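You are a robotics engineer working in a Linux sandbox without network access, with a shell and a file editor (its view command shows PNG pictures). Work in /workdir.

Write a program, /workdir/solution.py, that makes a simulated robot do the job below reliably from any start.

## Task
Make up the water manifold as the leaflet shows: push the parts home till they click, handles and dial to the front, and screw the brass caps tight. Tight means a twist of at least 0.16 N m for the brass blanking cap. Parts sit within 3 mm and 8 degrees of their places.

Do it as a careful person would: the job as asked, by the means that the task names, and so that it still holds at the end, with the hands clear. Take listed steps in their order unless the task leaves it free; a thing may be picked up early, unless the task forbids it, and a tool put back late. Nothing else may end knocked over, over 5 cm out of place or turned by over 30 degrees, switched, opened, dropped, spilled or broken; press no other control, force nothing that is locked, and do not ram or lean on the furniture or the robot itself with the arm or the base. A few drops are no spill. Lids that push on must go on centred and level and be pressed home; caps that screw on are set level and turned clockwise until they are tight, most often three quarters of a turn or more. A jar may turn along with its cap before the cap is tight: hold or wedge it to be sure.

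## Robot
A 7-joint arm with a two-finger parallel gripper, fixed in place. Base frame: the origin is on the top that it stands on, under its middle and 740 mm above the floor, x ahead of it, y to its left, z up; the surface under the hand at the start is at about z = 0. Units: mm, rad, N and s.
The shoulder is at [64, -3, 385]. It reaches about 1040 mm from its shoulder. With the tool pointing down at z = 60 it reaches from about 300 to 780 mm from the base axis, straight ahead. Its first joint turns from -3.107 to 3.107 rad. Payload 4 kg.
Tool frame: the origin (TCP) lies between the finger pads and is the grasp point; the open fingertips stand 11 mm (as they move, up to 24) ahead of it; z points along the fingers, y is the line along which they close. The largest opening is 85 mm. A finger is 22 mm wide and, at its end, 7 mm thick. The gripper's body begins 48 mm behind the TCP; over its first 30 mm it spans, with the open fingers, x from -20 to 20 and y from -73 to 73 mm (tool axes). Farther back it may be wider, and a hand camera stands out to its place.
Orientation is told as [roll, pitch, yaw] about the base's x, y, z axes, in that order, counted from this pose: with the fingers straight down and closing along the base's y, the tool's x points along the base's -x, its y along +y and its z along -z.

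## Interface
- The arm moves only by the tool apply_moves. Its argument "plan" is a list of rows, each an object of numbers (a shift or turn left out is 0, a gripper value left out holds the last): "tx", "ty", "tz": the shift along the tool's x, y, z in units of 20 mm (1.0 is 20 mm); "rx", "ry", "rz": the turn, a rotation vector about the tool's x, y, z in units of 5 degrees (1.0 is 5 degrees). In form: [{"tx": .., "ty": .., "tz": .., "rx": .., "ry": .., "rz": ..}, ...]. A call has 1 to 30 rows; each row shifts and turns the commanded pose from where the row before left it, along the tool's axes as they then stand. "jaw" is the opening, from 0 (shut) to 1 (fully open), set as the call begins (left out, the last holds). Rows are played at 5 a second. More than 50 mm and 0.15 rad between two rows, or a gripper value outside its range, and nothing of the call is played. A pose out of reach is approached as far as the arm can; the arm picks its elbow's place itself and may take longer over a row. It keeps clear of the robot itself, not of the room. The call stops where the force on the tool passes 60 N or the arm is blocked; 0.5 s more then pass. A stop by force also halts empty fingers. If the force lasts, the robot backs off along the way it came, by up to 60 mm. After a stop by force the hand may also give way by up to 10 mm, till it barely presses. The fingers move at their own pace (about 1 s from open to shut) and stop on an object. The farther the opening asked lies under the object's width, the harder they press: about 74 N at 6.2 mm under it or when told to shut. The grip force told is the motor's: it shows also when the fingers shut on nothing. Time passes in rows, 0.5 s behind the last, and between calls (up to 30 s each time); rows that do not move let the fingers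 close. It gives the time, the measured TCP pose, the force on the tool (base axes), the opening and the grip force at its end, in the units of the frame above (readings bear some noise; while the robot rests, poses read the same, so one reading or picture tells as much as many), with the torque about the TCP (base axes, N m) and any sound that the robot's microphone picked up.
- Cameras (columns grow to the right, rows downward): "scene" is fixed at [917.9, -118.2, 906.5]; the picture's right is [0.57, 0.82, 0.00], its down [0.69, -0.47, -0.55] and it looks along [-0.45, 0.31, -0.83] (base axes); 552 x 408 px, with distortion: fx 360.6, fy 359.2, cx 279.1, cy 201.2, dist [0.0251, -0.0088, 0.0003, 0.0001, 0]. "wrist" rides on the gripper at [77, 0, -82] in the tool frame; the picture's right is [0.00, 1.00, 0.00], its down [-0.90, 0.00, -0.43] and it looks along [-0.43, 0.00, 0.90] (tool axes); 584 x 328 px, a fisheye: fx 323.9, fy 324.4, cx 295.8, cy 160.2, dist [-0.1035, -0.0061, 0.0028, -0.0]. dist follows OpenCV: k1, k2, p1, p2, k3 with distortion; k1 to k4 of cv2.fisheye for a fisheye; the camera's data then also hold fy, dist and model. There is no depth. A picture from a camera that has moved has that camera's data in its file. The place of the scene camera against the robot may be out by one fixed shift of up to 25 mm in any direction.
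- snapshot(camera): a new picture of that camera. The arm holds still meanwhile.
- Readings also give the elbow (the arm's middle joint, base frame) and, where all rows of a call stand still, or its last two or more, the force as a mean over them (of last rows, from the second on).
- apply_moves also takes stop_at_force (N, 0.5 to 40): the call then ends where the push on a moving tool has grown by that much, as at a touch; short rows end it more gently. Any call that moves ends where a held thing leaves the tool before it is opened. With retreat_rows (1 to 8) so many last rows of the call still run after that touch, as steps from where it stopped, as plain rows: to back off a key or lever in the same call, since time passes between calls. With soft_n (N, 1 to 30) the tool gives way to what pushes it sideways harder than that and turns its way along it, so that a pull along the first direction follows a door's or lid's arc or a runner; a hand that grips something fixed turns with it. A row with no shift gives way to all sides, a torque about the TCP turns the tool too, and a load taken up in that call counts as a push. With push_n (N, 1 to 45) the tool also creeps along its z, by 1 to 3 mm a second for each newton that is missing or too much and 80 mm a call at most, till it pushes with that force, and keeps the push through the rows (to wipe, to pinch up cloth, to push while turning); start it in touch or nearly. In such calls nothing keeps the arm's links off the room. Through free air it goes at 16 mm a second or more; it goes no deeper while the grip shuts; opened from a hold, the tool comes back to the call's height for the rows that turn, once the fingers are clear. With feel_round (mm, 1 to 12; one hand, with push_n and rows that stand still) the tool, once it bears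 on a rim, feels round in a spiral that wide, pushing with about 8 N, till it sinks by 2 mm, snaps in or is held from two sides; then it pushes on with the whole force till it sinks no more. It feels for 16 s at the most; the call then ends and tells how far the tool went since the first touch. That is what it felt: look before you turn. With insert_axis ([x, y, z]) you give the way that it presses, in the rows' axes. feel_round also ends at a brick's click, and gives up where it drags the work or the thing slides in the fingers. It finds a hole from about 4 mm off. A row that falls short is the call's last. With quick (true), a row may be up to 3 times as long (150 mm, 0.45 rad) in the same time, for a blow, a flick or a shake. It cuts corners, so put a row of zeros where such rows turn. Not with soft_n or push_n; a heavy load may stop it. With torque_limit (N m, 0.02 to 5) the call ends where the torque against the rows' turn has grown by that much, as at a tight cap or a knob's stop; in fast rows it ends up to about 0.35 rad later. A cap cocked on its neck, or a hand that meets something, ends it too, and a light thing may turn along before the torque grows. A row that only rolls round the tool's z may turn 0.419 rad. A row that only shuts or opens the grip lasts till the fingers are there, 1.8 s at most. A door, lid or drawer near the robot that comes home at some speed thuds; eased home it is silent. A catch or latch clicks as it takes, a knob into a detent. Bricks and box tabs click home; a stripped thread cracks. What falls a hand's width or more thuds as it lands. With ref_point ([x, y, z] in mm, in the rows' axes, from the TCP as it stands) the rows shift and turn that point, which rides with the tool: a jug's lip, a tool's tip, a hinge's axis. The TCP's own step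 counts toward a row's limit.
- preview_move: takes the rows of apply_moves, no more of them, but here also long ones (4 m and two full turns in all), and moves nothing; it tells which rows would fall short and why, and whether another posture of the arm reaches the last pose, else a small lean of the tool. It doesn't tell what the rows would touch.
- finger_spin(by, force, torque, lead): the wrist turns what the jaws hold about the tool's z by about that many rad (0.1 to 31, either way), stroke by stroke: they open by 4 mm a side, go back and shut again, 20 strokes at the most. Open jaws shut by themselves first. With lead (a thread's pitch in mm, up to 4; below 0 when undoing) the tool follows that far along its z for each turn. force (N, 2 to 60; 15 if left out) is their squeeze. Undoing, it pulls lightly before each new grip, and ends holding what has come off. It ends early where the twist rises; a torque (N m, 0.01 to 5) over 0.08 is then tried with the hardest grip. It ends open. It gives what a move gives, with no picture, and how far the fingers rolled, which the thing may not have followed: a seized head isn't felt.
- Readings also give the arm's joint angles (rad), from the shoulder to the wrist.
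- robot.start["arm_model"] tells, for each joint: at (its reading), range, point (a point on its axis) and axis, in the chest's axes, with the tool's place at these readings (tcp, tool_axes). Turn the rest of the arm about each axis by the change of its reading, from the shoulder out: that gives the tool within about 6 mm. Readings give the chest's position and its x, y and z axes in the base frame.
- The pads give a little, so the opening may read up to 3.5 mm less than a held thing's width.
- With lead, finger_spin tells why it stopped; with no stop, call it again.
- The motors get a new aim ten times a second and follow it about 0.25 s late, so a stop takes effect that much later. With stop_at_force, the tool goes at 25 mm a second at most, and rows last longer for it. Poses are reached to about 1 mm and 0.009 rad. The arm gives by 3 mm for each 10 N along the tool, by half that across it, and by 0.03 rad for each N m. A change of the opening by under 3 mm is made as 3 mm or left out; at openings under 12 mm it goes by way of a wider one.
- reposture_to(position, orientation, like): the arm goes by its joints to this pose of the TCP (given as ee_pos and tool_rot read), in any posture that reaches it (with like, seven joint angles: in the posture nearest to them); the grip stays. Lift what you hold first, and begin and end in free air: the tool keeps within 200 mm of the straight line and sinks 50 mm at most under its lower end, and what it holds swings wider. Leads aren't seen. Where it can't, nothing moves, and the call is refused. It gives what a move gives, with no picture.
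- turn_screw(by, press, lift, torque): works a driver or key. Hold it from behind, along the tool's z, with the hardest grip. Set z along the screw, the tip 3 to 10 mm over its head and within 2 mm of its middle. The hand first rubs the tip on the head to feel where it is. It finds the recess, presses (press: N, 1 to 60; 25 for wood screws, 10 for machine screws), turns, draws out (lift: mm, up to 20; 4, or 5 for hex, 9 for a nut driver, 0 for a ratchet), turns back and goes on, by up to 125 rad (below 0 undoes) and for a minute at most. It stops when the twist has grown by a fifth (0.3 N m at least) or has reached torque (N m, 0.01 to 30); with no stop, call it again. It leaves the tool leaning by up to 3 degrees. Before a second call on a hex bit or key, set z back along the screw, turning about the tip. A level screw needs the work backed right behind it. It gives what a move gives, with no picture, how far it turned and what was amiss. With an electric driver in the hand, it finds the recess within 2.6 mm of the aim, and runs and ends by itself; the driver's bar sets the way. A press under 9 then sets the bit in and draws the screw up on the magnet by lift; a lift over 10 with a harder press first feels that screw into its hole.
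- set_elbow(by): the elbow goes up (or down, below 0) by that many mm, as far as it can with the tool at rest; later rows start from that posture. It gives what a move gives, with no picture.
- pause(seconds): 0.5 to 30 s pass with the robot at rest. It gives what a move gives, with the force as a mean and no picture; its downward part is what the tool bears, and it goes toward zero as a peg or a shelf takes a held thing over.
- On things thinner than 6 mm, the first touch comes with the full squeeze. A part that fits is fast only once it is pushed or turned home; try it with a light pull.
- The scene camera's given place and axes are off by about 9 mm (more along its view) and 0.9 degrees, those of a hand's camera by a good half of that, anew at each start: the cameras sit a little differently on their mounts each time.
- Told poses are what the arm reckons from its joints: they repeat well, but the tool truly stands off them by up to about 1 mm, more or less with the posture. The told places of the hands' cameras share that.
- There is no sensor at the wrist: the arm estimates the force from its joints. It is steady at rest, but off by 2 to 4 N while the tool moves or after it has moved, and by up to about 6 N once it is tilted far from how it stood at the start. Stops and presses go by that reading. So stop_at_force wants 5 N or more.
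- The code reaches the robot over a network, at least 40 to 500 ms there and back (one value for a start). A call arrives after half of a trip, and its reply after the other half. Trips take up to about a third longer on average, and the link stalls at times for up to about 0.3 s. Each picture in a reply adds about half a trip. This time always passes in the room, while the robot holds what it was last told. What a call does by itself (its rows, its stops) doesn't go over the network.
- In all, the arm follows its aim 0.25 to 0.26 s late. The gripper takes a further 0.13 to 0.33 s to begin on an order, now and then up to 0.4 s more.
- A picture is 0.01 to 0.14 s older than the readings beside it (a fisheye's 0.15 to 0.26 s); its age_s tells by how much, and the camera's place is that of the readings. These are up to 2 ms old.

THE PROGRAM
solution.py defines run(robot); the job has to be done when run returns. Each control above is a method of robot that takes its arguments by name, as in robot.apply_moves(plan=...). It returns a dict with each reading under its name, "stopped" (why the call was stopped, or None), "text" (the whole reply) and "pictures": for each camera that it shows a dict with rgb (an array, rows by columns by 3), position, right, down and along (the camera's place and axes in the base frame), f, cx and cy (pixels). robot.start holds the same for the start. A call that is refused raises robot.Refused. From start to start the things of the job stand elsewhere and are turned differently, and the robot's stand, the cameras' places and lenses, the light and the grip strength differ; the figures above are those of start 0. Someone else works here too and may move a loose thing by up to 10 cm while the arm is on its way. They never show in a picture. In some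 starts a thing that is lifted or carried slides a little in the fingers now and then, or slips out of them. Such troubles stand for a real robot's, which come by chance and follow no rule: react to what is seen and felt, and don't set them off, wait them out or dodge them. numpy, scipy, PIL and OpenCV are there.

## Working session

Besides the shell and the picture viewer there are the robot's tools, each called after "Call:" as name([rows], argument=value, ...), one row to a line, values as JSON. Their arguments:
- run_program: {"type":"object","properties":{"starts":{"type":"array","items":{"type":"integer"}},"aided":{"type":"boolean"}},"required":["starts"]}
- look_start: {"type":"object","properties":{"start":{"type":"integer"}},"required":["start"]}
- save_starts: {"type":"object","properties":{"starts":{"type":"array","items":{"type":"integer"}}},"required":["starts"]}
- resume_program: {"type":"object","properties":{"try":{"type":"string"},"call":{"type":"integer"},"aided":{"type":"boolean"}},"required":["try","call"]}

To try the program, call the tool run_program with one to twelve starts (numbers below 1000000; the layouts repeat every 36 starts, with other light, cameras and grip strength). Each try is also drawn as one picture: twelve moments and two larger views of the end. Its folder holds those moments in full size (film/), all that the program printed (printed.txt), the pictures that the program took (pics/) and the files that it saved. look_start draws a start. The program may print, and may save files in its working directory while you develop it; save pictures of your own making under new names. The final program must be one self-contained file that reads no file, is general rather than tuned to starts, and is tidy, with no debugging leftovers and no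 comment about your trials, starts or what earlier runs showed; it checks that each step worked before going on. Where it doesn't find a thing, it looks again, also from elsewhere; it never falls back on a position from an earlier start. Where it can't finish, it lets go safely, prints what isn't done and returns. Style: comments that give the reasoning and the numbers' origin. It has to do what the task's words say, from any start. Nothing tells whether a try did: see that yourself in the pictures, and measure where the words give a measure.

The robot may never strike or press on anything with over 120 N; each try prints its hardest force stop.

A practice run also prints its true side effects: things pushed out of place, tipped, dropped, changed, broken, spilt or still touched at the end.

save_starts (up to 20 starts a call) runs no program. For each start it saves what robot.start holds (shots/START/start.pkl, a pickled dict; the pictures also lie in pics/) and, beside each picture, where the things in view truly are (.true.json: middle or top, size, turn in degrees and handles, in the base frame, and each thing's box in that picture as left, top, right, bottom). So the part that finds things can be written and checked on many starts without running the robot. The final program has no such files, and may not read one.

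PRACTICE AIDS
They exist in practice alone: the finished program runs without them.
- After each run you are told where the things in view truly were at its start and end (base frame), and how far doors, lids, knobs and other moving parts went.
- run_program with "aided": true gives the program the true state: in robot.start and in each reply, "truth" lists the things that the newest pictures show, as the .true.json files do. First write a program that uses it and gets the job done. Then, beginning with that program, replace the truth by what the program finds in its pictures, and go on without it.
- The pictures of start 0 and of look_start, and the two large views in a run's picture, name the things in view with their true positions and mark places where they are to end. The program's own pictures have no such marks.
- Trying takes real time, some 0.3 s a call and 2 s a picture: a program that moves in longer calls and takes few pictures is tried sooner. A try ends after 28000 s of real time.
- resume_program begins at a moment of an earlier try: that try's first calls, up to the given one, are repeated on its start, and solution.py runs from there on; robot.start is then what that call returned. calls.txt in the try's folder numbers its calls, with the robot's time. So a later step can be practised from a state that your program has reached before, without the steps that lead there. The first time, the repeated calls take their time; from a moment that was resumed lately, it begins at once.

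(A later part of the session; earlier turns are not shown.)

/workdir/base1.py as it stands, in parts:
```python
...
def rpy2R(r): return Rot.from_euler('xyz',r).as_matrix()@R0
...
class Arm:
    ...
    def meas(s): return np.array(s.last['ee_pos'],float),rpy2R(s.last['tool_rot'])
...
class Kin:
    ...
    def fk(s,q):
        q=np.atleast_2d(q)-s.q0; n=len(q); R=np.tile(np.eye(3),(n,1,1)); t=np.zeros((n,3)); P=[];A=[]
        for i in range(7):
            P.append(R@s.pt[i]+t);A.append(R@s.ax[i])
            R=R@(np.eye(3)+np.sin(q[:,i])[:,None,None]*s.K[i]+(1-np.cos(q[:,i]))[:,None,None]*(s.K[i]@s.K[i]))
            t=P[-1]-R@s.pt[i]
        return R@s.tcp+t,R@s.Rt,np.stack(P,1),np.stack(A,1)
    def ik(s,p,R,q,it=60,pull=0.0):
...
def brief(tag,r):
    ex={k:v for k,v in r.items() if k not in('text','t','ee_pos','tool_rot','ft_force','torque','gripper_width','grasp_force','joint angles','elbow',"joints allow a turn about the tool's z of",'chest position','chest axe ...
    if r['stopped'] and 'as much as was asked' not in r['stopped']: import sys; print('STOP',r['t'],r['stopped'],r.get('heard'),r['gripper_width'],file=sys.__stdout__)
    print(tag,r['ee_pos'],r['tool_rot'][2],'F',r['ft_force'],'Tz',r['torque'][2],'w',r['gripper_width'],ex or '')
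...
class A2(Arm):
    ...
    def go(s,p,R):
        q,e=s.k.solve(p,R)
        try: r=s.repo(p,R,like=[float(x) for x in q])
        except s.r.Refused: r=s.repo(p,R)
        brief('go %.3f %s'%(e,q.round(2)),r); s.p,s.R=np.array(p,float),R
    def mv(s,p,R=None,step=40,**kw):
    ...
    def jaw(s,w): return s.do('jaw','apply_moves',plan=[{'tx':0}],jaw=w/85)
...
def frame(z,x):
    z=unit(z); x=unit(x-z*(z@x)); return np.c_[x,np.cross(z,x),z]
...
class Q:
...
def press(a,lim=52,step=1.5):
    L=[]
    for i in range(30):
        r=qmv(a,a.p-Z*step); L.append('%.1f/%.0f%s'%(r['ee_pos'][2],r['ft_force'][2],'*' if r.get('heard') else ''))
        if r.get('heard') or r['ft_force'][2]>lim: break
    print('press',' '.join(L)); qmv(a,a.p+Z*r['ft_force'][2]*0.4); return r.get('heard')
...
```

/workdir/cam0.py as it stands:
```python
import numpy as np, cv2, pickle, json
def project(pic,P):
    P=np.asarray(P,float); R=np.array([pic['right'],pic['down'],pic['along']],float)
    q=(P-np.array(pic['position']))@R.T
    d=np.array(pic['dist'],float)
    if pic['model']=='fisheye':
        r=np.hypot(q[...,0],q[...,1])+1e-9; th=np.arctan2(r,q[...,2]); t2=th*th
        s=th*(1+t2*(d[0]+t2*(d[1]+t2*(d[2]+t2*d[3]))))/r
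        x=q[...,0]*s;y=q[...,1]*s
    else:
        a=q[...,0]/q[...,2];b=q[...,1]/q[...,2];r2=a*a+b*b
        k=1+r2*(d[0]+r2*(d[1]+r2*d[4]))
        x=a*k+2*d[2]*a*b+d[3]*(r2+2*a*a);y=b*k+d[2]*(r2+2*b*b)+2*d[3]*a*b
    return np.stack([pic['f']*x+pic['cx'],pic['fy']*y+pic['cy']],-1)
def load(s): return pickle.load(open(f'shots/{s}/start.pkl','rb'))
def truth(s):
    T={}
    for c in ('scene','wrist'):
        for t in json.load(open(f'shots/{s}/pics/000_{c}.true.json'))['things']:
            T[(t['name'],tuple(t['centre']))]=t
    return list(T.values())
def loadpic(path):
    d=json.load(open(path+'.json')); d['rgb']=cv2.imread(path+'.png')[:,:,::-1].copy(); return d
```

Call:
run_program(starts=[72,108], aided=true)

```text
start 72: the program ran to its end; ended at 126 s after 70 calls; force stops 0; side effects: wm cap0 is still touched; picture: runs/022_start72/film.png
truly, at the start (base frame, mm): long copper pipe middle [80.0, 298.0, 54.0], turned 0.0 degrees; short copper pipe middle [224.0, 298.0, 39.0], turned 0.0 degrees; long copper pipe middle [128.0, 298.0, 54.0], turned 0.0 degrees; short copper pipe middle [176.0, 298.0, 39.0], turned 0.0 degrees; blue service valve middle [865.0, 140.0, 14.0], turned 128.0 degrees; red service valve middle [595.0, 397.0, 14.0], turned 78.0 degrees; green service valve middle [640.0, 94.0, 14.0], turned 176.0 degrees; brass blanking cap middle [621.0, 214.0, 9.0], turned 72.0 degrees; brass blanking cap middle [715.0, 202.0, 9.0], turned -107.0 degrees; brass blanking cap middle [736.0, 292.0, 9.0], turned -119.0 degrees; straight coupler middle [315.0, 359.0, 13.0], turned 130.0 degrees; test gauge middle [179.0, 182.0, 12.0], turned -95.0 degrees; manifold leaflet middle [322.0, 519.0, 133.0], turned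 -7.0 degrees
truly, at the end (base frame, mm): long copper pipe middle [80.0, 298.0, 54.0], turned 0.0 degrees; short copper pipe middle [387.0, 213.0, 82.0], turned 0.0 degrees; long copper pipe middle [128.0, 298.0, 54.0], turned 0.0 degrees; short copper pipe middle [176.0, 298.0, 39.0], turned 0.0 degrees; blue service valve middle [865.0, 140.0, 14.0], turned 128.0 degrees; red service valve middle [387.0, 207.0, 125.0], turned 3.0 degrees; green service valve middle [640.0, 94.0, 14.0], turned 176.0 degrees; brass blanking cap middle [386.0, 213.0, 161.0], turned 78.0 degrees; brass blanking cap middle [715.0, 202.0, 9.0], turned -107.0 degrees; brass blanking cap middle [736.0, 292.0, 9.0], turned -119.0 degrees; straight coupler middle [315.0, 359.0, 13.0], turned 130.0 degrees; test gauge middle [179.0, 182.0, 12.0], turned -95.0 degrees; manifold leaflet middle [316.0, 545.0, 133.0], turned -1.0 degrees
press 116.4/5 116.3/12 116.2/19 115.2/23*
press 142.3/7 142.2/13 141.1/19*
[([388.0, 206.0, 123.0], 5.0, 0)]
[('red', [388.0, 206.0, 123.0], 5.0, 0), ('bra', [387.0, 213.0, 161.0], 83.0, 0)]
2 106.7 179.3 -1.799 -0.6 0.16 None
4 110.3 178.5 2.485 -3.4 0.12 None
4.15 111.2 178.5 2.336 -2.2 0.07 None
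4.3 112.2 178.4 2.185 -1.4 0.03 None
4.45 113.2 178.4 2.035 -1.0 -0.19 None
4.6 114.1 178.4 1.887 -1.5 0.14 None
4.75 115.1 178.3 1.729 -2.9 -0.05 None
4.9 116.0 178.3 1.583 -2.6 0.0 None
5.05 117.0 178.2 1.433 -3.5 -0.04 None
5.2 117.9 178.2 1.283 -1.8 -0.09 None
5.35 118.9 178.2 1.134 -3.2 0.12 None
5.5 119.8 178.1 0.983 -5.9 0.05 None
5.65 120.8 178.1 0.834 -4.9 0.15 None
5.8 121.7 178.5 0.681 -6.3 -0.15 None
5.95 122.7 178.4 0.53 -3.8 0.03 None
6.1 123.7 178.4 0.382 -6.5 -0.18 None
6.25 124.6 178.4 0.232 -5.2 0.05 None
6.4 125.7 180.0 0.082 1.3 -0.15 pop
[('red', [387.0, 207.0, 125.0], 3.0, 0), ('bra', [386.0, 213.0, 161.0], 78.0, 0)]

start 108: the program ran to its end; ended at 144 s after 81 calls; force stops 0; side effects: wm cap0 is still touched; picture: runs/022_start108/film.png
truly, at the start (base frame, mm): long copper pipe middle [80.0, 298.0, 54.0], turned 0.0 degrees; short copper pipe middle [224.0, 298.0, 39.0], turned 0.0 degrees; long copper pipe middle [128.0, 298.0, 54.0], turned 0.0 degrees; short copper pipe middle [176.0, 298.0, 39.0], turned 0.0 degrees; blue service valve middle [865.0, 140.0, 14.0], turned 128.0 degrees; red service valve middle [595.0, 397.0, 14.0], turned 78.0 degrees; green service valve middle [640.0, 94.0, 14.0], turned 176.0 degrees; brass blanking cap middle [621.0, 214.0, 9.0], turned 72.0 degrees; brass blanking cap middle [715.0, 202.0, 9.0], turned -107.0 degrees; brass blanking cap middle [736.0, 292.0, 9.0], turned -119.0 degrees; straight coupler middle [315.0, 359.0, 13.0], turned 130.0 degrees; test gauge middle [179.0, 182.0, 12.0], turned -95.0 degrees
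truly, at the end (base frame, mm): long copper pipe middle [80.0, 298.0, 54.0], turned 0.0 degrees; long copper pipe middle [128.0, 298.0, 54.0], turned 0.0 degrees; short copper pipe middle [176.0, 298.0, 39.0], turned 0.0 degrees; blue service valve middle [865.0, 140.0, 14.0], turned 128.0 degrees; red service valve middle [387.0, 207.0, 124.0], turned -2.0 degrees; green service valve middle [640.0, 94.0, 14.0], turned 176.0 degrees; brass blanking cap middle [387.0, 214.0, 160.0], turned 121.0 degrees; brass blanking cap middle [715.0, 202.0, 9.0], turned -107.0 degrees; brass blanking cap middle [736.0, 292.0, 9.0], turned -119.0 degrees; straight coupler middle [315.0, 359.0, 13.0], turned 130.0 degrees; test gauge middle [179.0, 182.0, 12.0], turned -95.0 degrees; manifold leaflet middle [319.0, 545.0, 133.0], turned -1.0 degrees
press 115.6/0 115.5/7 115.5/14 115.4/20 115.3/28 115.1/33
press 140.1/2 140.1/9 139.9/16 139.9/23 139.8/27 139.6/34 138.8/41*
press 142.4/7 142.3/12 142.2/19 142.0/26 141.1/31*
[([388.0, 206.0, 123.0], 4.0, 0)]
[('red', [388.0, 206.0, 123.0], 4.0, 0), ('bra', [387.0, 213.0, 161.0], 84.0, 0)]
2 128.1 179.7 -1.801 -0.7 0.01 None
4 131.8 179.3 2.477 -3.4 -0.19 None
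4.15 132.8 179.3 2.33 -2.5 0.1 None
4.3 133.8 179.3 2.178 -1.2 -0.21 None
4.45 134.9 179.3 2.028 -2.8 -0.12 None
4.6 135.9 179.3 1.88 -3.0 -0.11 None
4.75 137.0 179.2 1.733 -3.5 0.0 None
4.9 138.0 179.2 1.58 -2.8 -0.14 None
5.05 139.0 179.1 1.428 -5.9 -0.06 None
5.2 140.1 179.1 1.278 -3.3 -0.05 None
5.35 141.1 179.1 1.133 -3.4 -0.1 None
5.5 142.1 179.0 0.984 -3.6 -0.02 None
5.65 143.3 179.9 0.838 0.5 0.0 pop
[('red', [387.0, 207.0, 124.0], -3.0, 0), ('bra', [387.0, 214.0, 160.0], 121.0, 0)]
```

```bash
cd /workdir && tail -26 runs/022_start72/calls.txt | head -12; cat base1.py > solution.py; cat >> solution.py <<'EOF'
def run(robot):
    a=A2(robot)
    def tr(x): return [(t['name'][:3],t['centre'],t['yaw'],t['tilt']) for t in robot.snapshot(camera='wrist')['truth'] if abs(t['centre'][0]-x)<20 and abs(t['centre'][1]-213)<20 and t['name'][0]!='s']
    tot=0
    def turn(d,**kw):
        nonlocal tot
        n=int(np.ceil(abs(d)/0.3))
        r=robot.apply_moves(plan=[{'rz':np.degrees(d/n)/5}]*n,**kw)
        tot+=d
        print(round(tot,2),r['t'],r['ee_pos'][2],r['tool_rot'][2],r['ft_force'][2],r['torque'][2],r['joint angles'][6],r.get('heard'),r['stopped'])
        return r
    turn(2,push_n=10);turn(2,push_n=10);r=turn(1.5,push_n=10)
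    print(tr(387))
    for i in range(3):
        a.last=r; a.p,a.R=a.meas()
        robot.apply_moves(plan=[{'tz':-0.37*r['ft_force'][2]/20}])
        robot.apply_moves(plan=[{'tx':0}],jaw=0.5)
        turn(-4); tot+=4
        robot.apply_moves(plan=[{'tx':0}],jaw=0)
        for j in range(10):
            r=turn(0.4,push_n=10)
            if r.get('heard') or abs(r['torque'][2])>0.8: print(tr(387)); return
        print(tr(387))
EOF
```

```text
45 94.7 s apply_moves
46 96.3 s apply_moves
47 98.0 s apply_moves
48 99.9 s apply_moves
49 101.0 s apply_moves
50 103.1 s apply_moves
51 103.1 s snapshot
52 106.7 s apply_moves
53 110.3 s apply_moves
54 111.2 s apply_moves
55 112.2 s apply_moves
56 113.2 s apply_moves
```

Call:
resume_program(try="runs/022_start72", call=51, aided=true)

```text
start 72: the program ran to its end; ended at 170 s after 49 calls; force stops 0; side effects: wm cap0 is still touched; picture: runs/023_start72/film.png
truly, at the start (base frame, mm): long copper pipe middle [80.0, 298.0, 54.0], turned 0.0 degrees; short copper pipe middle [224.0, 298.0, 39.0], turned 0.0 degrees; long copper pipe middle [128.0, 298.0, 54.0], turned 0.0 degrees; short copper pipe middle [176.0, 298.0, 39.0], turned 0.0 degrees; blue service valve middle [865.0, 140.0, 14.0], turned 128.0 degrees; red service valve middle [595.0, 397.0, 14.0], turned 78.0 degrees; green service valve middle [640.0, 94.0, 14.0], turned 176.0 degrees; brass blanking cap middle [621.0, 214.0, 9.0], turned 72.0 degrees; brass blanking cap middle [715.0, 202.0, 9.0], turned -107.0 degrees; brass blanking cap middle [736.0, 292.0, 9.0], turned -119.0 degrees; straight coupler middle [315.0, 359.0, 13.0], turned 130.0 degrees; test gauge middle [179.0, 182.0, 12.0], turned -95.0 degrees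; manifold leaflet middle [322.0, 519.0, 133.0], turned -7.0 degrees
truly, at the end (base frame, mm): long copper pipe middle [80.0, 298.0, 54.0], turned 0.0 degrees; short copper pipe middle [387.0, 213.0, 82.0], turned 0.0 degrees; long copper pipe middle [128.0, 298.0, 54.0], turned 0.0 degrees; short copper pipe middle [176.0, 298.0, 39.0], turned 0.0 degrees; blue service valve middle [865.0, 140.0, 14.0], turned 128.0 degrees; red service valve middle [387.0, 206.0, 123.0], turned 5.0 degrees; green service valve middle [640.0, 94.0, 14.0], turned 176.0 degrees; brass blanking cap middle [387.0, 213.0, 156.0], turned 161.0 degrees; brass blanking cap middle [715.0, 202.0, 9.0], turned -107.0 degrees; brass blanking cap middle [736.0, 292.0, 9.0], turned -119.0 degrees; straight coupler middle [315.0, 359.0, 13.0], turned 130.0 degrees; test gauge middle [179.0, 182.0, 12.0], turned -95.0 degrees; manifold leaflet middle [316.0, 545.0, 133.0], turned -1.0 degrees
2 106.7 179.1 -1.802 10.4 0.26 1.131 None None
4 110.3 178.6 2.485 10.0 0.09 -0.483 None None
5.5 113.1 178.1 0.984 11.8 -0.06 -1.772 None None
[('red', [388.0, 206.0, 123.0], 5.0, 0), ('bra', [387.0, 213.0, 159.0], 129.0, 0)]
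1.5 118.7 179.1 -1.295 2.1 0.04 0.874 None None
5.9 121.4 179.1 -1.695 10.7 0.14 0.574 None None
6.3 122.5 179.0 -2.096 9.1 0.05 0.276 None None
6.7 123.8 178.9 -2.499 7.3 -0.04 -0.026 None None
7.1 124.9 178.8 -2.903 8.5 0.21 -0.328 None None
7.5 126.1 178.6 2.986 10.7 -0.1 -0.625 None None
7.9 127.2 178.5 2.585 9.6 0.2 -0.93 None None
8.3 128.4 178.4 2.189 10.4 -0.04 -1.229 None None
8.7 129.6 178.3 1.783 12.2 0.07 -1.538 None None
9.1 130.7 177.9 1.386 8.3 0.19 -1.843 None None
9.5 131.9 177.7 0.986 9.9 -0.13 -2.155 None None
[('red', [388.0, 206.0, 123.0], 5.0, 0), ('bra', [387.0, 213.0, 158.0], -101.0, 0)]
5.5 137.6 178.0 -1.295 1.4 0.02 0.806 None None
9.9 140.1 178.1 -1.7 10.7 0.17 0.503 None None
10.3 141.3 177.8 -2.098 10.3 -0.04 0.204 None None
10.7 142.4 177.7 -2.496 10.3 0.1 -0.096 None None
11.1 143.6 177.6 -2.896 9.8 0.09 -0.391 None None
11.5 144.8 177.4 2.988 9.1 0.03 -0.689 None None
11.9 145.9 177.3 2.583 7.2 -0.01 -0.99 None None
12.3 147.1 177.1 2.182 12.1 0.0 -1.29 None None
12.7 148.3 177.0 1.782 11.0 -0.19 -1.593 None None
13.1 149.5 176.9 1.384 10.4 0.03 -1.901 None None
13.5 150.7 176.8 0.983 10.4 0.02 -2.211 None None
[('red', [388.0, 206.0, 123.0], 5.0, 0), ('bra', [387.0, 213.0, 157.0], 30.0, 0)]
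9.5 156.4 177.0 -1.3 0.9 -0.19 0.798 None None
13.9 159.1 177.1 -1.696 10.4 0.08 0.501 None None
14.3 160.2 176.9 -2.101 8.9 -0.06 0.194 None None
14.7 161.4 176.8 -2.497 10.4 0.17 -0.103 None None
15.1 162.6 176.7 -2.903 10.2 0.08 -0.401 None None
15.5 163.7 176.6 2.986 10.7 0.06 -0.695 None None
15.9 164.9 176.5 2.583 10.6 0.05 -0.997 None None
16.3 166.0 176.4 2.183 9.6 -0.1 -1.295 None None
16.7 167.2 176.3 1.782 10.2 0.01 -1.595 None None
17.1 168.3 176.2 1.382 10.9 -0.2 -1.897 None None
17.5 169.5 176.1 0.981 11.5 0.01 -2.204 None None
[('red', [387.0, 206.0, 123.0], 5.0, 0), ('bra', [387.0, 213.0, 156.0], 161.0, 0)]
```

```bash
cd /workdir && tail -2 runs/023_start72/calls.txt; cat base1.py > solution.py; cat >> solution.py <<'EOF'
def run(robot):
    a=A2(robot)
    def tr(x): return [(t['name'][:3],t['centre'],t['yaw'],t['tilt']) for t in robot.snapshot(camera='wrist')['truth'] if abs(t['centre'][0]-x)<20 and abs(t['centre'][1]-213)<20 and t['name'][0]!='s']
    tot=17.5
    def turn(d,**kw):
        nonlocal tot
        n=int(np.ceil(abs(d)/0.3))
        r=robot.apply_moves(plan=[{'rz':np.degrees(d/n)/5}]*n,**kw)
        tot+=d
        print(round(tot,2),r['t'],r['ee_pos'][2],r['tool_rot'][2],r['ft_force'][2],r['torque'][2],r['joint angles'][6],r.get('heard'),r['stopped'])
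        return r
    r=robot.start
    for i in range(2):
        robot.apply_moves(plan=[{'tz':-0.37*r['ft_force'][2]/20}])
        robot.apply_moves(plan=[{'tx':0}],jaw=0.5)
        turn(-4); tot+=4
        robot.apply_moves(plan=[{'tx':0}],jaw=0)
        for j in range(25):
            r=turn(0.16,push_n=10)
            if r.get('heard') or abs(r['torque'][2])>1.2: print(tr(387)); return
        print(tr(387))
EOF
```

```text
99 169.5 s apply_moves
100 169.5 s snapshot
```

Call:
resume_program(try="runs/023_start72", call=99, aided=true)

```text
start 72: the program ran to its end; ended at 225 s after 60 calls; force stops 0; side effects: wm cap0 is still touched; picture: runs/024_start72/film.png
truly, at the start (base frame, mm): long copper pipe middle [80.0, 298.0, 54.0], turned 0.0 degrees; short copper pipe middle [224.0, 298.0, 39.0], turned 0.0 degrees; long copper pipe middle [128.0, 298.0, 54.0], turned 0.0 degrees; short copper pipe middle [176.0, 298.0, 39.0], turned 0.0 degrees; blue service valve middle [865.0, 140.0, 14.0], turned 128.0 degrees; red service valve middle [595.0, 397.0, 14.0], turned 78.0 degrees; green service valve middle [640.0, 94.0, 14.0], turned 176.0 degrees; brass blanking cap middle [621.0, 214.0, 9.0], turned 72.0 degrees; brass blanking cap middle [715.0, 202.0, 9.0], turned -107.0 degrees; brass blanking cap middle [736.0, 292.0, 9.0], turned -119.0 degrees; straight coupler middle [315.0, 359.0, 13.0], turned 130.0 degrees; test gauge middle [179.0, 182.0, 12.0], turned -95.0 degrees; manifold leaflet middle [322.0, 519.0, 133.0], turned -7.0 degrees
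truly, at the end (base frame, mm): long copper pipe middle [80.0, 298.0, 54.0], turned 0.0 degrees; short copper pipe middle [387.0, 213.0, 82.0], turned 0.0 degrees; long copper pipe middle [128.0, 298.0, 54.0], turned 0.0 degrees; short copper pipe middle [176.0, 298.0, 39.0], turned 0.0 degrees; blue service valve middle [865.0, 140.0, 14.0], turned 128.0 degrees; red service valve middle [387.0, 206.0, 123.0], turned 5.0 degrees; green service valve middle [640.0, 94.0, 14.0], turned 176.0 degrees; brass blanking cap middle [387.0, 213.0, 154.0], turned -97.0 degrees; brass blanking cap middle [715.0, 202.0, 9.0], turned -107.0 degrees; brass blanking cap middle [736.0, 292.0, 9.0], turned -119.0 degrees; straight coupler middle [315.0, 359.0, 13.0], turned 130.0 degrees; test gauge middle [179.0, 182.0, 12.0], turned -95.0 degrees; manifold leaflet middle [316.0, 545.0, 133.0], turned -1.0 degrees
0 -0.13 0.194 None None
18.46 182.7 176.2 -2.259 10.2 -0.11 0.073 None None
18.62 183.4 176.2 -2.417 8.8 -0.08 -0.045 None None
18.78 184.4 176.3 -2.579 9.2 0.02 -0.166 None None
18.94 185.2 176.3 -2.739 10.5 -0.01 -0.284 None None
19.1 186.0 176.2 -2.904 9.5 0.09 -0.408 None None
19.26 186.8 176.2 -3.059 9.7 0.11 -0.525 None None
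19.42 187.6 176.1 3.067 10.4 -0.01 -0.642 None None
19.58 188.3 176.1 2.899 10.5 -0.19 -0.766 None None
19.74 189.1 176.1 2.746 9.2 0.13 -0.88 None None
19.9 189.9 176.0 2.583 9.1 -0.05 -1.002 None None
20.06 190.7 175.9 2.426 10.1 -0.07 -1.119 None None
20.22 191.5 175.9 2.264 10.9 0.04 -1.239 None None
20.38 192.3 175.8 2.101 10.1 0.04 -1.358 None None
20.54 193.1 175.8 1.941 10.6 0.08 -1.477 None None
20.7 193.9 175.6 1.783 9.4 -0.07 -1.593 None None
20.86 194.7 175.6 1.625 9.9 -0.08 -1.714 None None
21.02 195.5 175.5 1.462 9.4 0.09 -1.834 None None
21.18 196.3 175.5 1.302 9.6 0.09 -1.958 None None
21.34 197.1 175.5 1.143 9.9 -0.12 -2.082 None None
21.5 197.9 175.4 0.982 10.8 0.12 -2.201 None None
[('red', [387.0, 206.0, 123.0], 5.0, 0), ('bra', [387.0, 213.0, 154.0], -68.0, 0)]
17.5 203.6 175.4 -1.304 2.0 0.09 0.787 None None
21.66 205.8 175.4 -1.459 10.3 0.11 0.668 None None
21.82 206.6 175.4 -1.614 11.0 0.18 0.553 None None
21.98 207.3 175.1 -1.775 7.5 0.39 0.429 None None
22.14 208.2 175.0 -1.93 11.0 0.32 0.311 None None
22.3 208.9 174.4 -2.08 7.6 0.52 0.201 None None
22.46 209.9 173.7 -2.246 8.4 0.5 0.077 None None
22.62 210.7 172.8 -2.417 9.5 0.1 -0.051 None None
22.78 211.5 172.3 -2.552 6.3 0.78 -0.152 None None
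22.94 212.3 171.6 -2.723 9.3 0.4 -0.278 None None
23.1 213.1 171.2 -2.897 8.6 0.2 -0.405 None None
23.26 213.9 170.8 -3.042 6.3 0.48 -0.51 None None
23.42 214.7 169.6 3.077 9.0 0.55 -0.625 None None
23.58 215.5 169.5 2.906 7.3 0.22 -0.756 None None
23.74 216.3 169.0 2.756 8.6 0.47 -0.864 None None
23.9 217.1 168.0 2.602 7.4 0.75 -0.979 None None
24.06 217.9 167.5 2.431 8.3 0.45 -1.096 None None
24.22 218.7 166.7 2.272 8.6 0.17 -1.215 None None
24.38 219.5 166.5 2.122 8.9 0.65 -1.328 None None
24.54 220.3 165.4 1.956 6.9 0.41 -1.45 None None
24.7 221.1 164.4 1.787 7.8 0.2 -1.574 None None
24.86 221.9 164.1 1.65 9.4 0.86 -1.676 None None
25.02 222.7 163.7 1.478 6.6 0.49 -1.798 None None
25.18 223.5 163.0 1.307 8.5 0.22 -1.925 None None
25.34 224.3 162.6 1.162 6.3 0.75 -2.032 None None
25.5 225.2 161.8 1.0 10.4 0.55 -2.155 None None
[('red', [387.0, 206.0, 123.0], 5.0, 0), ('bra', [387.0, 213.0, 154.0], -97.0, 0)]
```

```bash
cd /workdir
ls runs/005_start0/pics | head -8; python3 -c "
import cv2,glob,numpy as np
f=sorted(glob.glob('runs/005_start0/pics/*wrist.png'))[1:13]
im=[cv2.imread(x) for x in f]
cv2.imwrite('v/m.png',np.vstack([np.hstack(im[i:i+3]) for i in range(0,12,3)]))"
```

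```text
000_scene.json
000_scene.png
000_wrist.json
000_wrist.png
004_wrist.json
004_wrist.png
008_wrist.json
008_wrist.png
```

View /workdir/v/m.png

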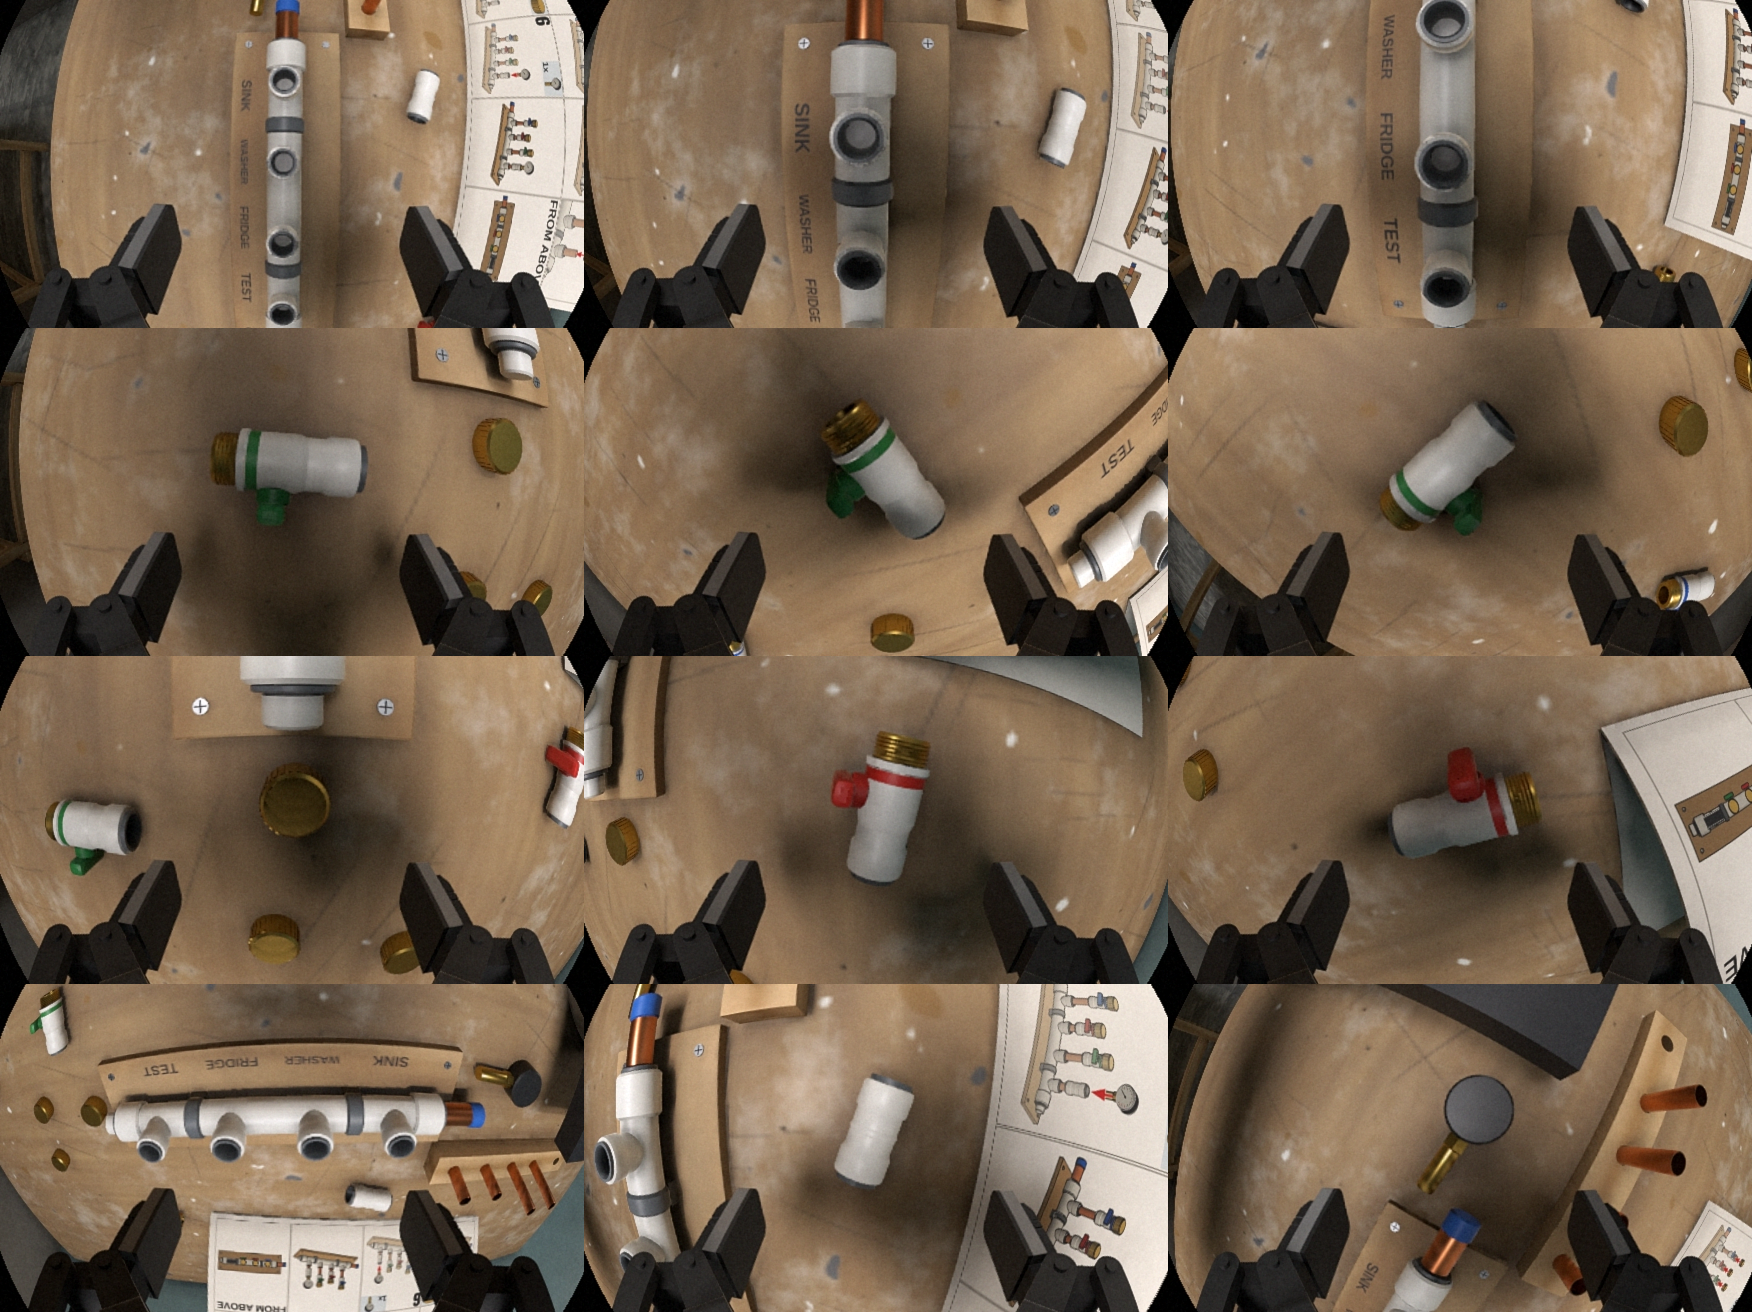

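```bash
cd /workdir; cat base1.py > solution.py; cat >> solution.py <<'EOF'
def run(robot):
    a=A2(robot)
    def tr(x): return [(t['name'][:5],t['centre'],t['yaw'],t['tilt']) for t in robot.snapshot(camera='wrist')['truth'] if abs(t['centre'][0]-x)<20 and abs(t['centre'][1]-213)<20]
    def tol(tag,goal,depth,dirs):
        # goal: TCP with the tip just at the mouth
        L=[]
        for d in dirs:
            d=np.array([*d,0.])
            with Q():
                a.mv(goal+d+Z*5); r=a.mv(goal+d-Z*depth,step=4,stop_at_force=8)
            L.append((tuple(d[:2]),round(goal[2]-r['ee_pos'][2],1)))
            with Q(): a.mv(np.r_[a.p[:2],goal[2]+5])
        print(tag,' '.join('%s,%s:%s'%(float(x[0][0]),float(x[0][1]),x[1]) for x in L))
    def feel(tag,goal,d,depth):
        d=np.array([*d,0.])
        with Q(): a.mv(goal+d+Z*5); r=a.mv(goal+d-Z*depth,step=4,stop_at_force=6)
        t0=r['t']
        r=robot.apply_moves(plan=[{'tx':0}]*5,push_n=10,feel_round=6,insert_axis=[float(x) for x in a.R.T@-Z]); a.last=r
        print(tag,r['t']-t0,np.round(r['ee_pos']-goal,1),r['ft_force'],r['text'].split('\n')[-1],r.get('heard'))
        a.p,a.R=np.array(r['ee_pos'])-Z*r['ft_force'][2]*0.37,a.R
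    def tips(top):
        with Q(): a.go([518.6,213.2,top+80],rpy2R([0,0,np.pi/2])); a.jaw(0); a.mv([518.6,213.2,top+27])
        press(a,52,4)
        with Q(): a.mv([518.6,213.2,top+100])
        print(tr(519))
    R=rpy2R([0,0,0]); px=518.6; D=[(1.5,0),(0,-1.5),(-2.5,0),(0,2.5),(3.5,0)]
    with Q():
        a.go([224,298,200],R); a.jaw(35); a.mv([224,298,72]); a.jaw(0); a.mv([224,298,215]); a.mv([px,213.2,215])
    tol('pipe',np.array([px,213.2,138]),10,D)
    feel('pipe',np.array([px,213.2,138]),(3,3),10)
    with Q(): a.mv(a.p+Z*3); a.jaw(35); a.mv([px,213.2,200])
    tips(115)
    def lying(c,ax,L,s,w,zc,t,out):
        t=np.radians(t); z=-Z*np.cos(t)-ax*np.sin(t); R=frame(z,Z)
        foot=np.array([*c,zc])-ax*L/2
        g=foot+ax*s; g[2]=2+22.5*np.cos(t)+11*np.sin(t); g=g+ax*(g[2]-zc)*np.tan(t)*0.7
        with Q(): a.go(g-z*40+Z*220,R); a.jaw(w+20); a.mv(g-z*40); a.mv(g,step=15); a.jaw(0); a.mv(g+Z*260)
        print('w',a.last['gripper_width'])
        Rv=np.c_[np.cross(Z,ax),Z,ax]; Rin=R.T@Rv; pin=R.T@(foot-g)
        out=np.array(out,float); Rn=np.c_[np.cross(out,Z),out,Z]@Rin.T
        return Rn,-Rn@pin
    ax=np.array([np.cos(np.radians(220)),np.sin(np.radians(220)),0])
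    Rn,off=lying((315,359),ax,56,30,27,13.5,45,(0,-1,0))
    goal=np.array([px,213.2,115])+off
    with Q(): a.go(goal+Z*120,Rn)
    tol('coupler',goal,10,D)
    feel('coupler',goal,(3,3),10)
    with Q(): a.mv(a.p+Z*3); a.jaw(45); a.mv(a.p-Rn[:,2]*50); a.mv(a.p+Z*100)
    print(tr(519)); tips(145)
EOF
```

```text
(no output)
```

Call:
run_program(starts=[72], aided=true)

```text
start 72: the program crashed; ended at 68 s after 40 calls; force stops 0; side effects: none; picture: runs/025_start72/film.png
truly, at the start (base frame, mm): long copper pipe middle [80.0, 298.0, 54.0], turned 0.0 degrees; short copper pipe middle [224.0, 298.0, 39.0], turned 0.0 degrees; long copper pipe middle [128.0, 298.0, 54.0], turned 0.0 degrees; short copper pipe middle [176.0, 298.0, 39.0], turned 0.0 degrees; blue service valve middle [865.0, 140.0, 14.0], turned 128.0 degrees; red service valve middle [595.0, 397.0, 14.0], turned 78.0 degrees; green service valve middle [640.0, 94.0, 14.0], turned 176.0 degrees; brass blanking cap middle [621.0, 214.0, 9.0], turned 72.0 degrees; brass blanking cap middle [715.0, 202.0, 9.0], turned -107.0 degrees; brass blanking cap middle [736.0, 292.0, 9.0], turned -119.0 degrees; straight coupler middle [315.0, 359.0, 13.0], turned 130.0 degrees; test gauge middle [179.0, 182.0, 12.0], turned -95.0 degrees; manifold leaflet middle [322.0, 519.0, 133.0], turned -7.0 degrees
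truly, at the end (base frame, mm): long copper pipe middle [80.0, 298.0, 54.0], turned 0.0 degrees; short copper pipe middle [519.0, 213.0, 82.0], turned 12.0 degrees; long copper pipe middle [128.0, 298.0, 54.0], turned 0.0 degrees; short copper pipe middle [176.0, 298.0, 39.0], turned 0.0 degrees; blue service valve middle [865.0, 140.0, 14.0], turned 128.0 degrees; red service valve middle [595.0, 397.0, 14.0], turned 78.0 degrees; green service valve middle [640.0, 94.0, 14.0], turned 176.0 degrees; brass blanking cap middle [621.0, 214.0, 9.0], turned 72.0 degrees; brass blanking cap middle [715.0, 202.0, 9.0], turned -107.0 degrees; brass blanking cap middle [736.0, 292.0, 9.0], turned -119.0 degrees; straight coupler middle [315.0, 359.0, 13.0], turned 130.0 degrees; test gauge middle [179.0, 182.0, 12.0], turned -95.0 degrees; manifold leaflet middle [322.0, 519.0, 133.0], turned -7.0 degrees
pipe 1.5,0.0:10.2 0.0,-1.5:9.6 -2.5,0.0:10.4 0.0,2.5:-2.2 3.5,0.0:-2.4
pipe 13.099999999999998 [ -1.2   0.4 -22.6] [0.0, 2.1, 1.9] stopped in row 5: it sank and bears again, or is held from two sides; the commanded pose is now the measured one None
press 139.9/5 139.8/12 139.6/18 139.4/26 138.7/34*
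[('short', [519.0, 213.0, 82.0], 12.0, 0)]
Traceback (most recent call last):
  File "solution.py", line 78, in go
    try: r=s.repo(p,R,like=[float(x) for x in q])
           ~~~~~~^^^^^^^^^^^^^^^^^^^^^^^^^^^^^^^^
  File "solution.py", line 29, in repo
    s.last=s.r.reposture_to(position=[float(x) for x in p],orientation=[float(x) for x in R2rpy(R)],**kw); return s.last
           ~~~~~~~~~~~~~~~~^^^^^^^^^^^^^^^^^^^^^^^^^^^^^^^^^^^^^^^^^^^^^^^^^^^^^^^^^^^^^^^^^^^^^^^^^^^^^^
Refused: it found no way there; nothing moved

During handling of the above exception, another exception occurred:

Traceback (most recent call last):
  File "solution.py", line 169, in run
    Rn,off=lying((315,359),ax,56,30,27,13.5,45,(0,-1,0))
           ~~~~~^^^^^^^^^^^^^^^^^^^^^^^^^^^^^^^^^^^^^^^^
  File "solution.py", line 163, in lying
    with Q(): a.go(g-z*40+Z*220,R); a.jaw(w+20); a.mv(g-z*40); a.mv(g,step=15); a.jaw(0); a.mv(g+Z*260)
              ~~~~^^^^^^^^^^^^^^^^
  File "solution.py", line 79, in go
    except s.r.Refused: r=s.repo(p,R)
                          ~~~~~~^^^^^
  File "solution.py", line 29, in repo
    s.last=s.r.reposture_to(position=[float(x) for x in p],orientation=[float(x) for x in R2rpy(R)],**kw); return s.last
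           ~~~~~~~~~~~~~~~~^^^^^^^^^^^^^^^^^^^^^^^^^^^^^^^^^^^^^^^^^^^^^^^^^^^^^^^^^^^^^^^^^^^^^^^^^^^^^^
Refused: it found no way there; nothing moved
```

```bash
cd /workdir && cat > t7.py <<'EOF'
from base1 import *
from cam0 import *
s=load(0); k=Kin(s)
np.set_printoptions(precision=3,suppress=True,linewidth=160)
print(s['arm_model']['range']); 
p,R,P,A=k.fk(np.zeros(7)); print(p,R,P,A)
q=np.array([0.52,0.531,-0.072,2.011,0.061,0.602,2.707])
p,R,_,_=k.fk(q); p=p[0];R=R[0]
for i in range(1,56):
    q,e=k.ik(p,R@Rot.from_rotvec([0,0,0.1*i]).as_matrix(),q,it=4)
    if i in(20,40,55): print(i,q,k.fk(q)[2][0,3])
for i in range(36):
    s=load(i); print(i,s['ee_pos'],s['tool_rot'],s['joint angles'],s['chest position']) if i<14 else 0
EOF
python3 t7.py
```

```text
[[-3.05433, 3.05433], [-2.19911, 2.19911], [-3.05433, 3.05433], [0.03491, 2.53073], [-3.05433, 3.05433], [-2.04204, 2.04204], [-3.05433, 3.05433]]
[[  59.89     1.376 1429.282]] [[[-1. -0. -0.]
  [ 0. -1.  0.]
  [-0.  0.  1.]]] [[[  60.      -0.012  256.3  ]
  [  60.048   -5.372  384.6  ]
  [  60.     -11.768  595.037]
  [  59.989   -5.413  805.384]
  [  59.998    0.992 1013.886]
  [  59.969    1.173 1119.782]
  [  59.959    1.354 1287.182]]] [[[ 0.  0.  1.]
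  [ 0.  1.  0.]
  [ 0. -0. -1.]
  [ 0.  1. -0.]
  [ 0. -0. -1.]
  [ 0.  1. -0.]
  [ 0. -0. -1.]]]
20 [[ 0.926  0.559  0.493  2.027 -0.427  0.656  1.187]] [200.594 176.782 739.712]
40 [[ 1.258  0.73   1.029  2.039 -0.843  0.874 -0.402]] [155.696 268.215 694.574]
55 [[ 1.384  0.934  1.341  2.042 -1.053  1.125 -1.699]] [133.632 334.204 629.781]
0 [274.1, 335.7, 318.0] [0.0, 0.0, -0.002] [0.922, 0.311, -0.101, 1.791, 0.035, 1.042, 2.105] [-0.0, -0.0, 384.6]
1 [541.1, 48.6, 339.4] [0.002, 0.0, -0.002] [-0.442, 0.648, -0.948, 1.443, 0.529, 1.319, 2.601] [0.1, 0.0, 384.7]
2 [421.5, 182.3, 365.4] [-0.002, 0.0, 0.0] [-0.096, 0.368, -0.773, 1.656, 0.271, 1.229, 2.405] [-0.1, 0.2, 384.7]
3 [542.8, 33.2, 292.5] [0.002, -0.004, 0.002] [-0.511, 0.744, -1.03, 1.529, 0.658, 1.244, 2.527] [-0.0, 0.0, 384.9]
4 [225.7, 400.4, 322.9] [0.0, 0.0, 0.002] [1.084, 0.38, -0.129, 1.669, 0.054, 1.096, 1.915] [0.1, -0.1, 384.8]
5 [479.9, -255.0, 316.7] [0.0, 0.0, 0.0] [-0.26, 0.524, 0.457, 1.494, -0.241, 1.178, -2.386] [0.0, 0.0, 384.8]
6 [527.4, -132.1, 296.8] [0.0, -0.001, 0.0] [0.197, 0.592, 0.77, 1.557, -0.436, 1.169, -2.482] [-0.0, 0.0, 384.9]
7 [451.6, 83.6, 353.0] [0.0, 0.002, 0.002] [-0.588, 0.557, -1.236, 1.688, 0.543, 1.295, 2.388] [0.2, 0.1, 384.8]
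8 [250.1, -385.8, 342.3] [0.0, 0.0, 0.0] [-1.051, 0.346, 0.089, 1.648, -0.033, 1.15, -1.993] [-0.1, -0.0, 385.0]
9 [546.3, -134.0, 331.7] [0.0, 0.0, 0.0] [0.239, 0.628, 0.888, 1.426, -0.49, 1.319, -2.464] [-0.1, 0.0, 384.8]
10 [428.2, -335.1, 314.4] [0.0, -0.002, 0.0] [-0.672, 0.52, 0.112, 1.464, -0.061, 1.159, -2.349] [-0.0, -0.0, 384.8]
11 [519.6, -99.0, 337.5] [0.0, -0.001, 0.0] [0.351, 0.543, 0.906, 1.543, -0.44, 1.271, -2.527] [0.0, 0.1, 384.8]
12 [450.3, 94.1, 377.6] [0.0, -0.002, 0.0] [-0.368, 0.36, -0.829, 1.639, 0.278, 1.264, 2.628] [0.0, 0.0, 384.7]
13 [541.7, -43.7, 271.3] [0.0, 0.0, 0.0] [0.401, 0.632, 0.801, 1.606, -0.492, 1.115, -2.616] [-0.0, 0.0, 384.8]
```

```bash
cd /workdir; cat base1.py > solution.py; cat >> solution.py <<'EOF'
def run(robot):
    def tr(x): return [(t['name'][:3],t['centre'],t['yaw'],t['tilt']) for t in robot.snapshot(camera='wrist')['truth'] if abs(t['centre'][0]-x)<20 and abs(t['centre'][1]-213)<20 and t['name'][0]!='s']
    for i in range(3):
        r=robot.finger_spin(by=28,force=15,torque=0.3,lead=2)
        brief('spin',r); print(r['t'],r['joint angles'],r['text'].split('\n')[-2:],tr(387))
        if r.get('heard'): break
    for by in (-200,400):
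        r=robot.set_elbow(by=by); print(r['t'],r['ee_pos'],r['elbow'],r['joint angles'],r['text'].split('\n')[-1])
EOF
```

```text
(no output)
```

Call:
resume_program(try="runs/022_start72", call=51, aided=true)

```text
start 72: the program ran to its end; ended at 220 s after 8 calls; force stops 0; side effects: none; picture: runs/026_start72/film.png
truly, at the start (base frame, mm): long copper pipe middle [80.0, 298.0, 54.0], turned 0.0 degrees; short copper pipe middle [224.0, 298.0, 39.0], turned 0.0 degrees; long copper pipe middle [128.0, 298.0, 54.0], turned 0.0 degrees; short copper pipe middle [176.0, 298.0, 39.0], turned 0.0 degrees; blue service valve middle [865.0, 140.0, 14.0], turned 128.0 degrees; red service valve middle [595.0, 397.0, 14.0], turned 78.0 degrees; green service valve middle [640.0, 94.0, 14.0], turned 176.0 degrees; brass blanking cap middle [621.0, 214.0, 9.0], turned 72.0 degrees; brass blanking cap middle [715.0, 202.0, 9.0], turned -107.0 degrees; brass blanking cap middle [736.0, 292.0, 9.0], turned -119.0 degrees; straight coupler middle [315.0, 359.0, 13.0], turned 130.0 degrees; test gauge middle [179.0, 182.0, 12.0], turned -95.0 degrees; manifold leaflet middle [322.0, 519.0, 133.0], turned -7.0 degrees
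truly, at the end (base frame, mm): long copper pipe middle [80.0, 298.0, 54.0], turned 0.0 degrees; short copper pipe middle [387.0, 213.0, 82.0], turned 0.0 degrees; long copper pipe middle [128.0, 298.0, 54.0], turned 0.0 degrees; short copper pipe middle [176.0, 298.0, 39.0], turned 0.0 degrees; blue service valve middle [865.0, 140.0, 14.0], turned 128.0 degrees; red service valve middle [388.0, 206.0, 123.0], turned 5.0 degrees; green service valve middle [640.0, 94.0, 14.0], turned 176.0 degrees; brass blanking cap middle [387.0, 213.0, 154.0], turned -97.0 degrees; brass blanking cap middle [715.0, 202.0, 9.0], turned -107.0 degrees; brass blanking cap middle [736.0, 292.0, 9.0], turned -119.0 degrees; straight coupler middle [315.0, 359.0, 13.0], turned 130.0 degrees; test gauge middle [179.0, 182.0, 12.0], turned -95.0 degrees; manifold leaflet middle [316.0, 545.0, 133.0], turned -1.0 degrees
spin [387.3, 213.6, 174.6] 1.066 F [1.2, 2.1, 1.5] Tz -0.12 w 46.9 {'fingers rolled': 17.977, 'strokes': 6}
172.2 [1.087, 0.63, 0.74, 2.033, -0.651, 0.724, -2.009] ['fingers rolled: 17.977', 'strokes: 6'] [('red', [388.0, 206.0, 123.0], 5.0, 0), ('bra', [387.0, 213.0, 155.0], 134.0, 0)]
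STOP 201.8 the twist at the wrist rose to the torque asked for None 46.9
spin [387.1, 213.8, 173.6] 1.192 F [0.6, 1.6, 1.4] Tz 0.12 w 46.9 {'stopped': 'the twist at the wrist rose to the torque asked for', 'fingers rolled': 3.718, 'strokes': 3}
201.8 [1.042, 0.611, 0.668, 2.035, -0.602, 0.696, -1.932] ['strokes: 3', 'stopped: the twist at the wrist rose to the torque asked for'] [('red', [388.0, 206.0, 123.0], 5.0, 0), ('bra', [387.0, 213.0, 154.0], -95.0, 0)]
STOP 214.2 the twist at the wrist rose to the torque asked for None 46.0
spin [387.3, 213.4, 173.6] 1.157 F [0.2, 3.1, 1.0] Tz 0.09 w 46.0 {'stopped': 'the twist at the wrist rose to the torque asked for', 'fingers rolled': 0.017, 'strokes': 2}
214.2 [1.051, 0.613, 0.679, 2.037, -0.606, 0.696, -1.963] ['strokes: 2', 'stopped: the twist at the wrist rose to the torque asked for'] [('red', [388.0, 206.0, 123.0], 5.0, 0), ('bra', [387.0, 213.0, 154.0], -97.0, 0)]
217.1 [387.3, 213.4, 173.6] [131.0, 390.0, 524.8] [1.421, 1.215, 1.625, 2.047, -1.234, 1.457, -1.367] chest axes: [[1.0, 0.0, 0.0], [0.0, 1.0, 0.0], [0.0, 0.0, 1.0]]
220.3 [387.5, 213.5, 173.7] [208.9, 170.1, 739.0] [0.878, 0.562, 0.424, 2.03, -0.391, 0.625, -2.175] chest axes: [[1.0, 0.0, 0.0], [0.0, 1.0, 0.0], [0.0, 0.0, 1.0]]
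```

```bash
cd /workdir
python3 -c "
import cv2,numpy as np
im=[cv2.resize(cv2.imread(f'shots/{s}/pics/000_scene.png'),None,fx=1.5,fy=1.5,interpolation=cv2.INTER_CUBIC) for s in (1,3,10,20)]
cv2.imwrite('v/m.png',np.vstack([np.hstack(im[:2]),np.hstack(im[2:])]))"
```

```text
(no output)
```

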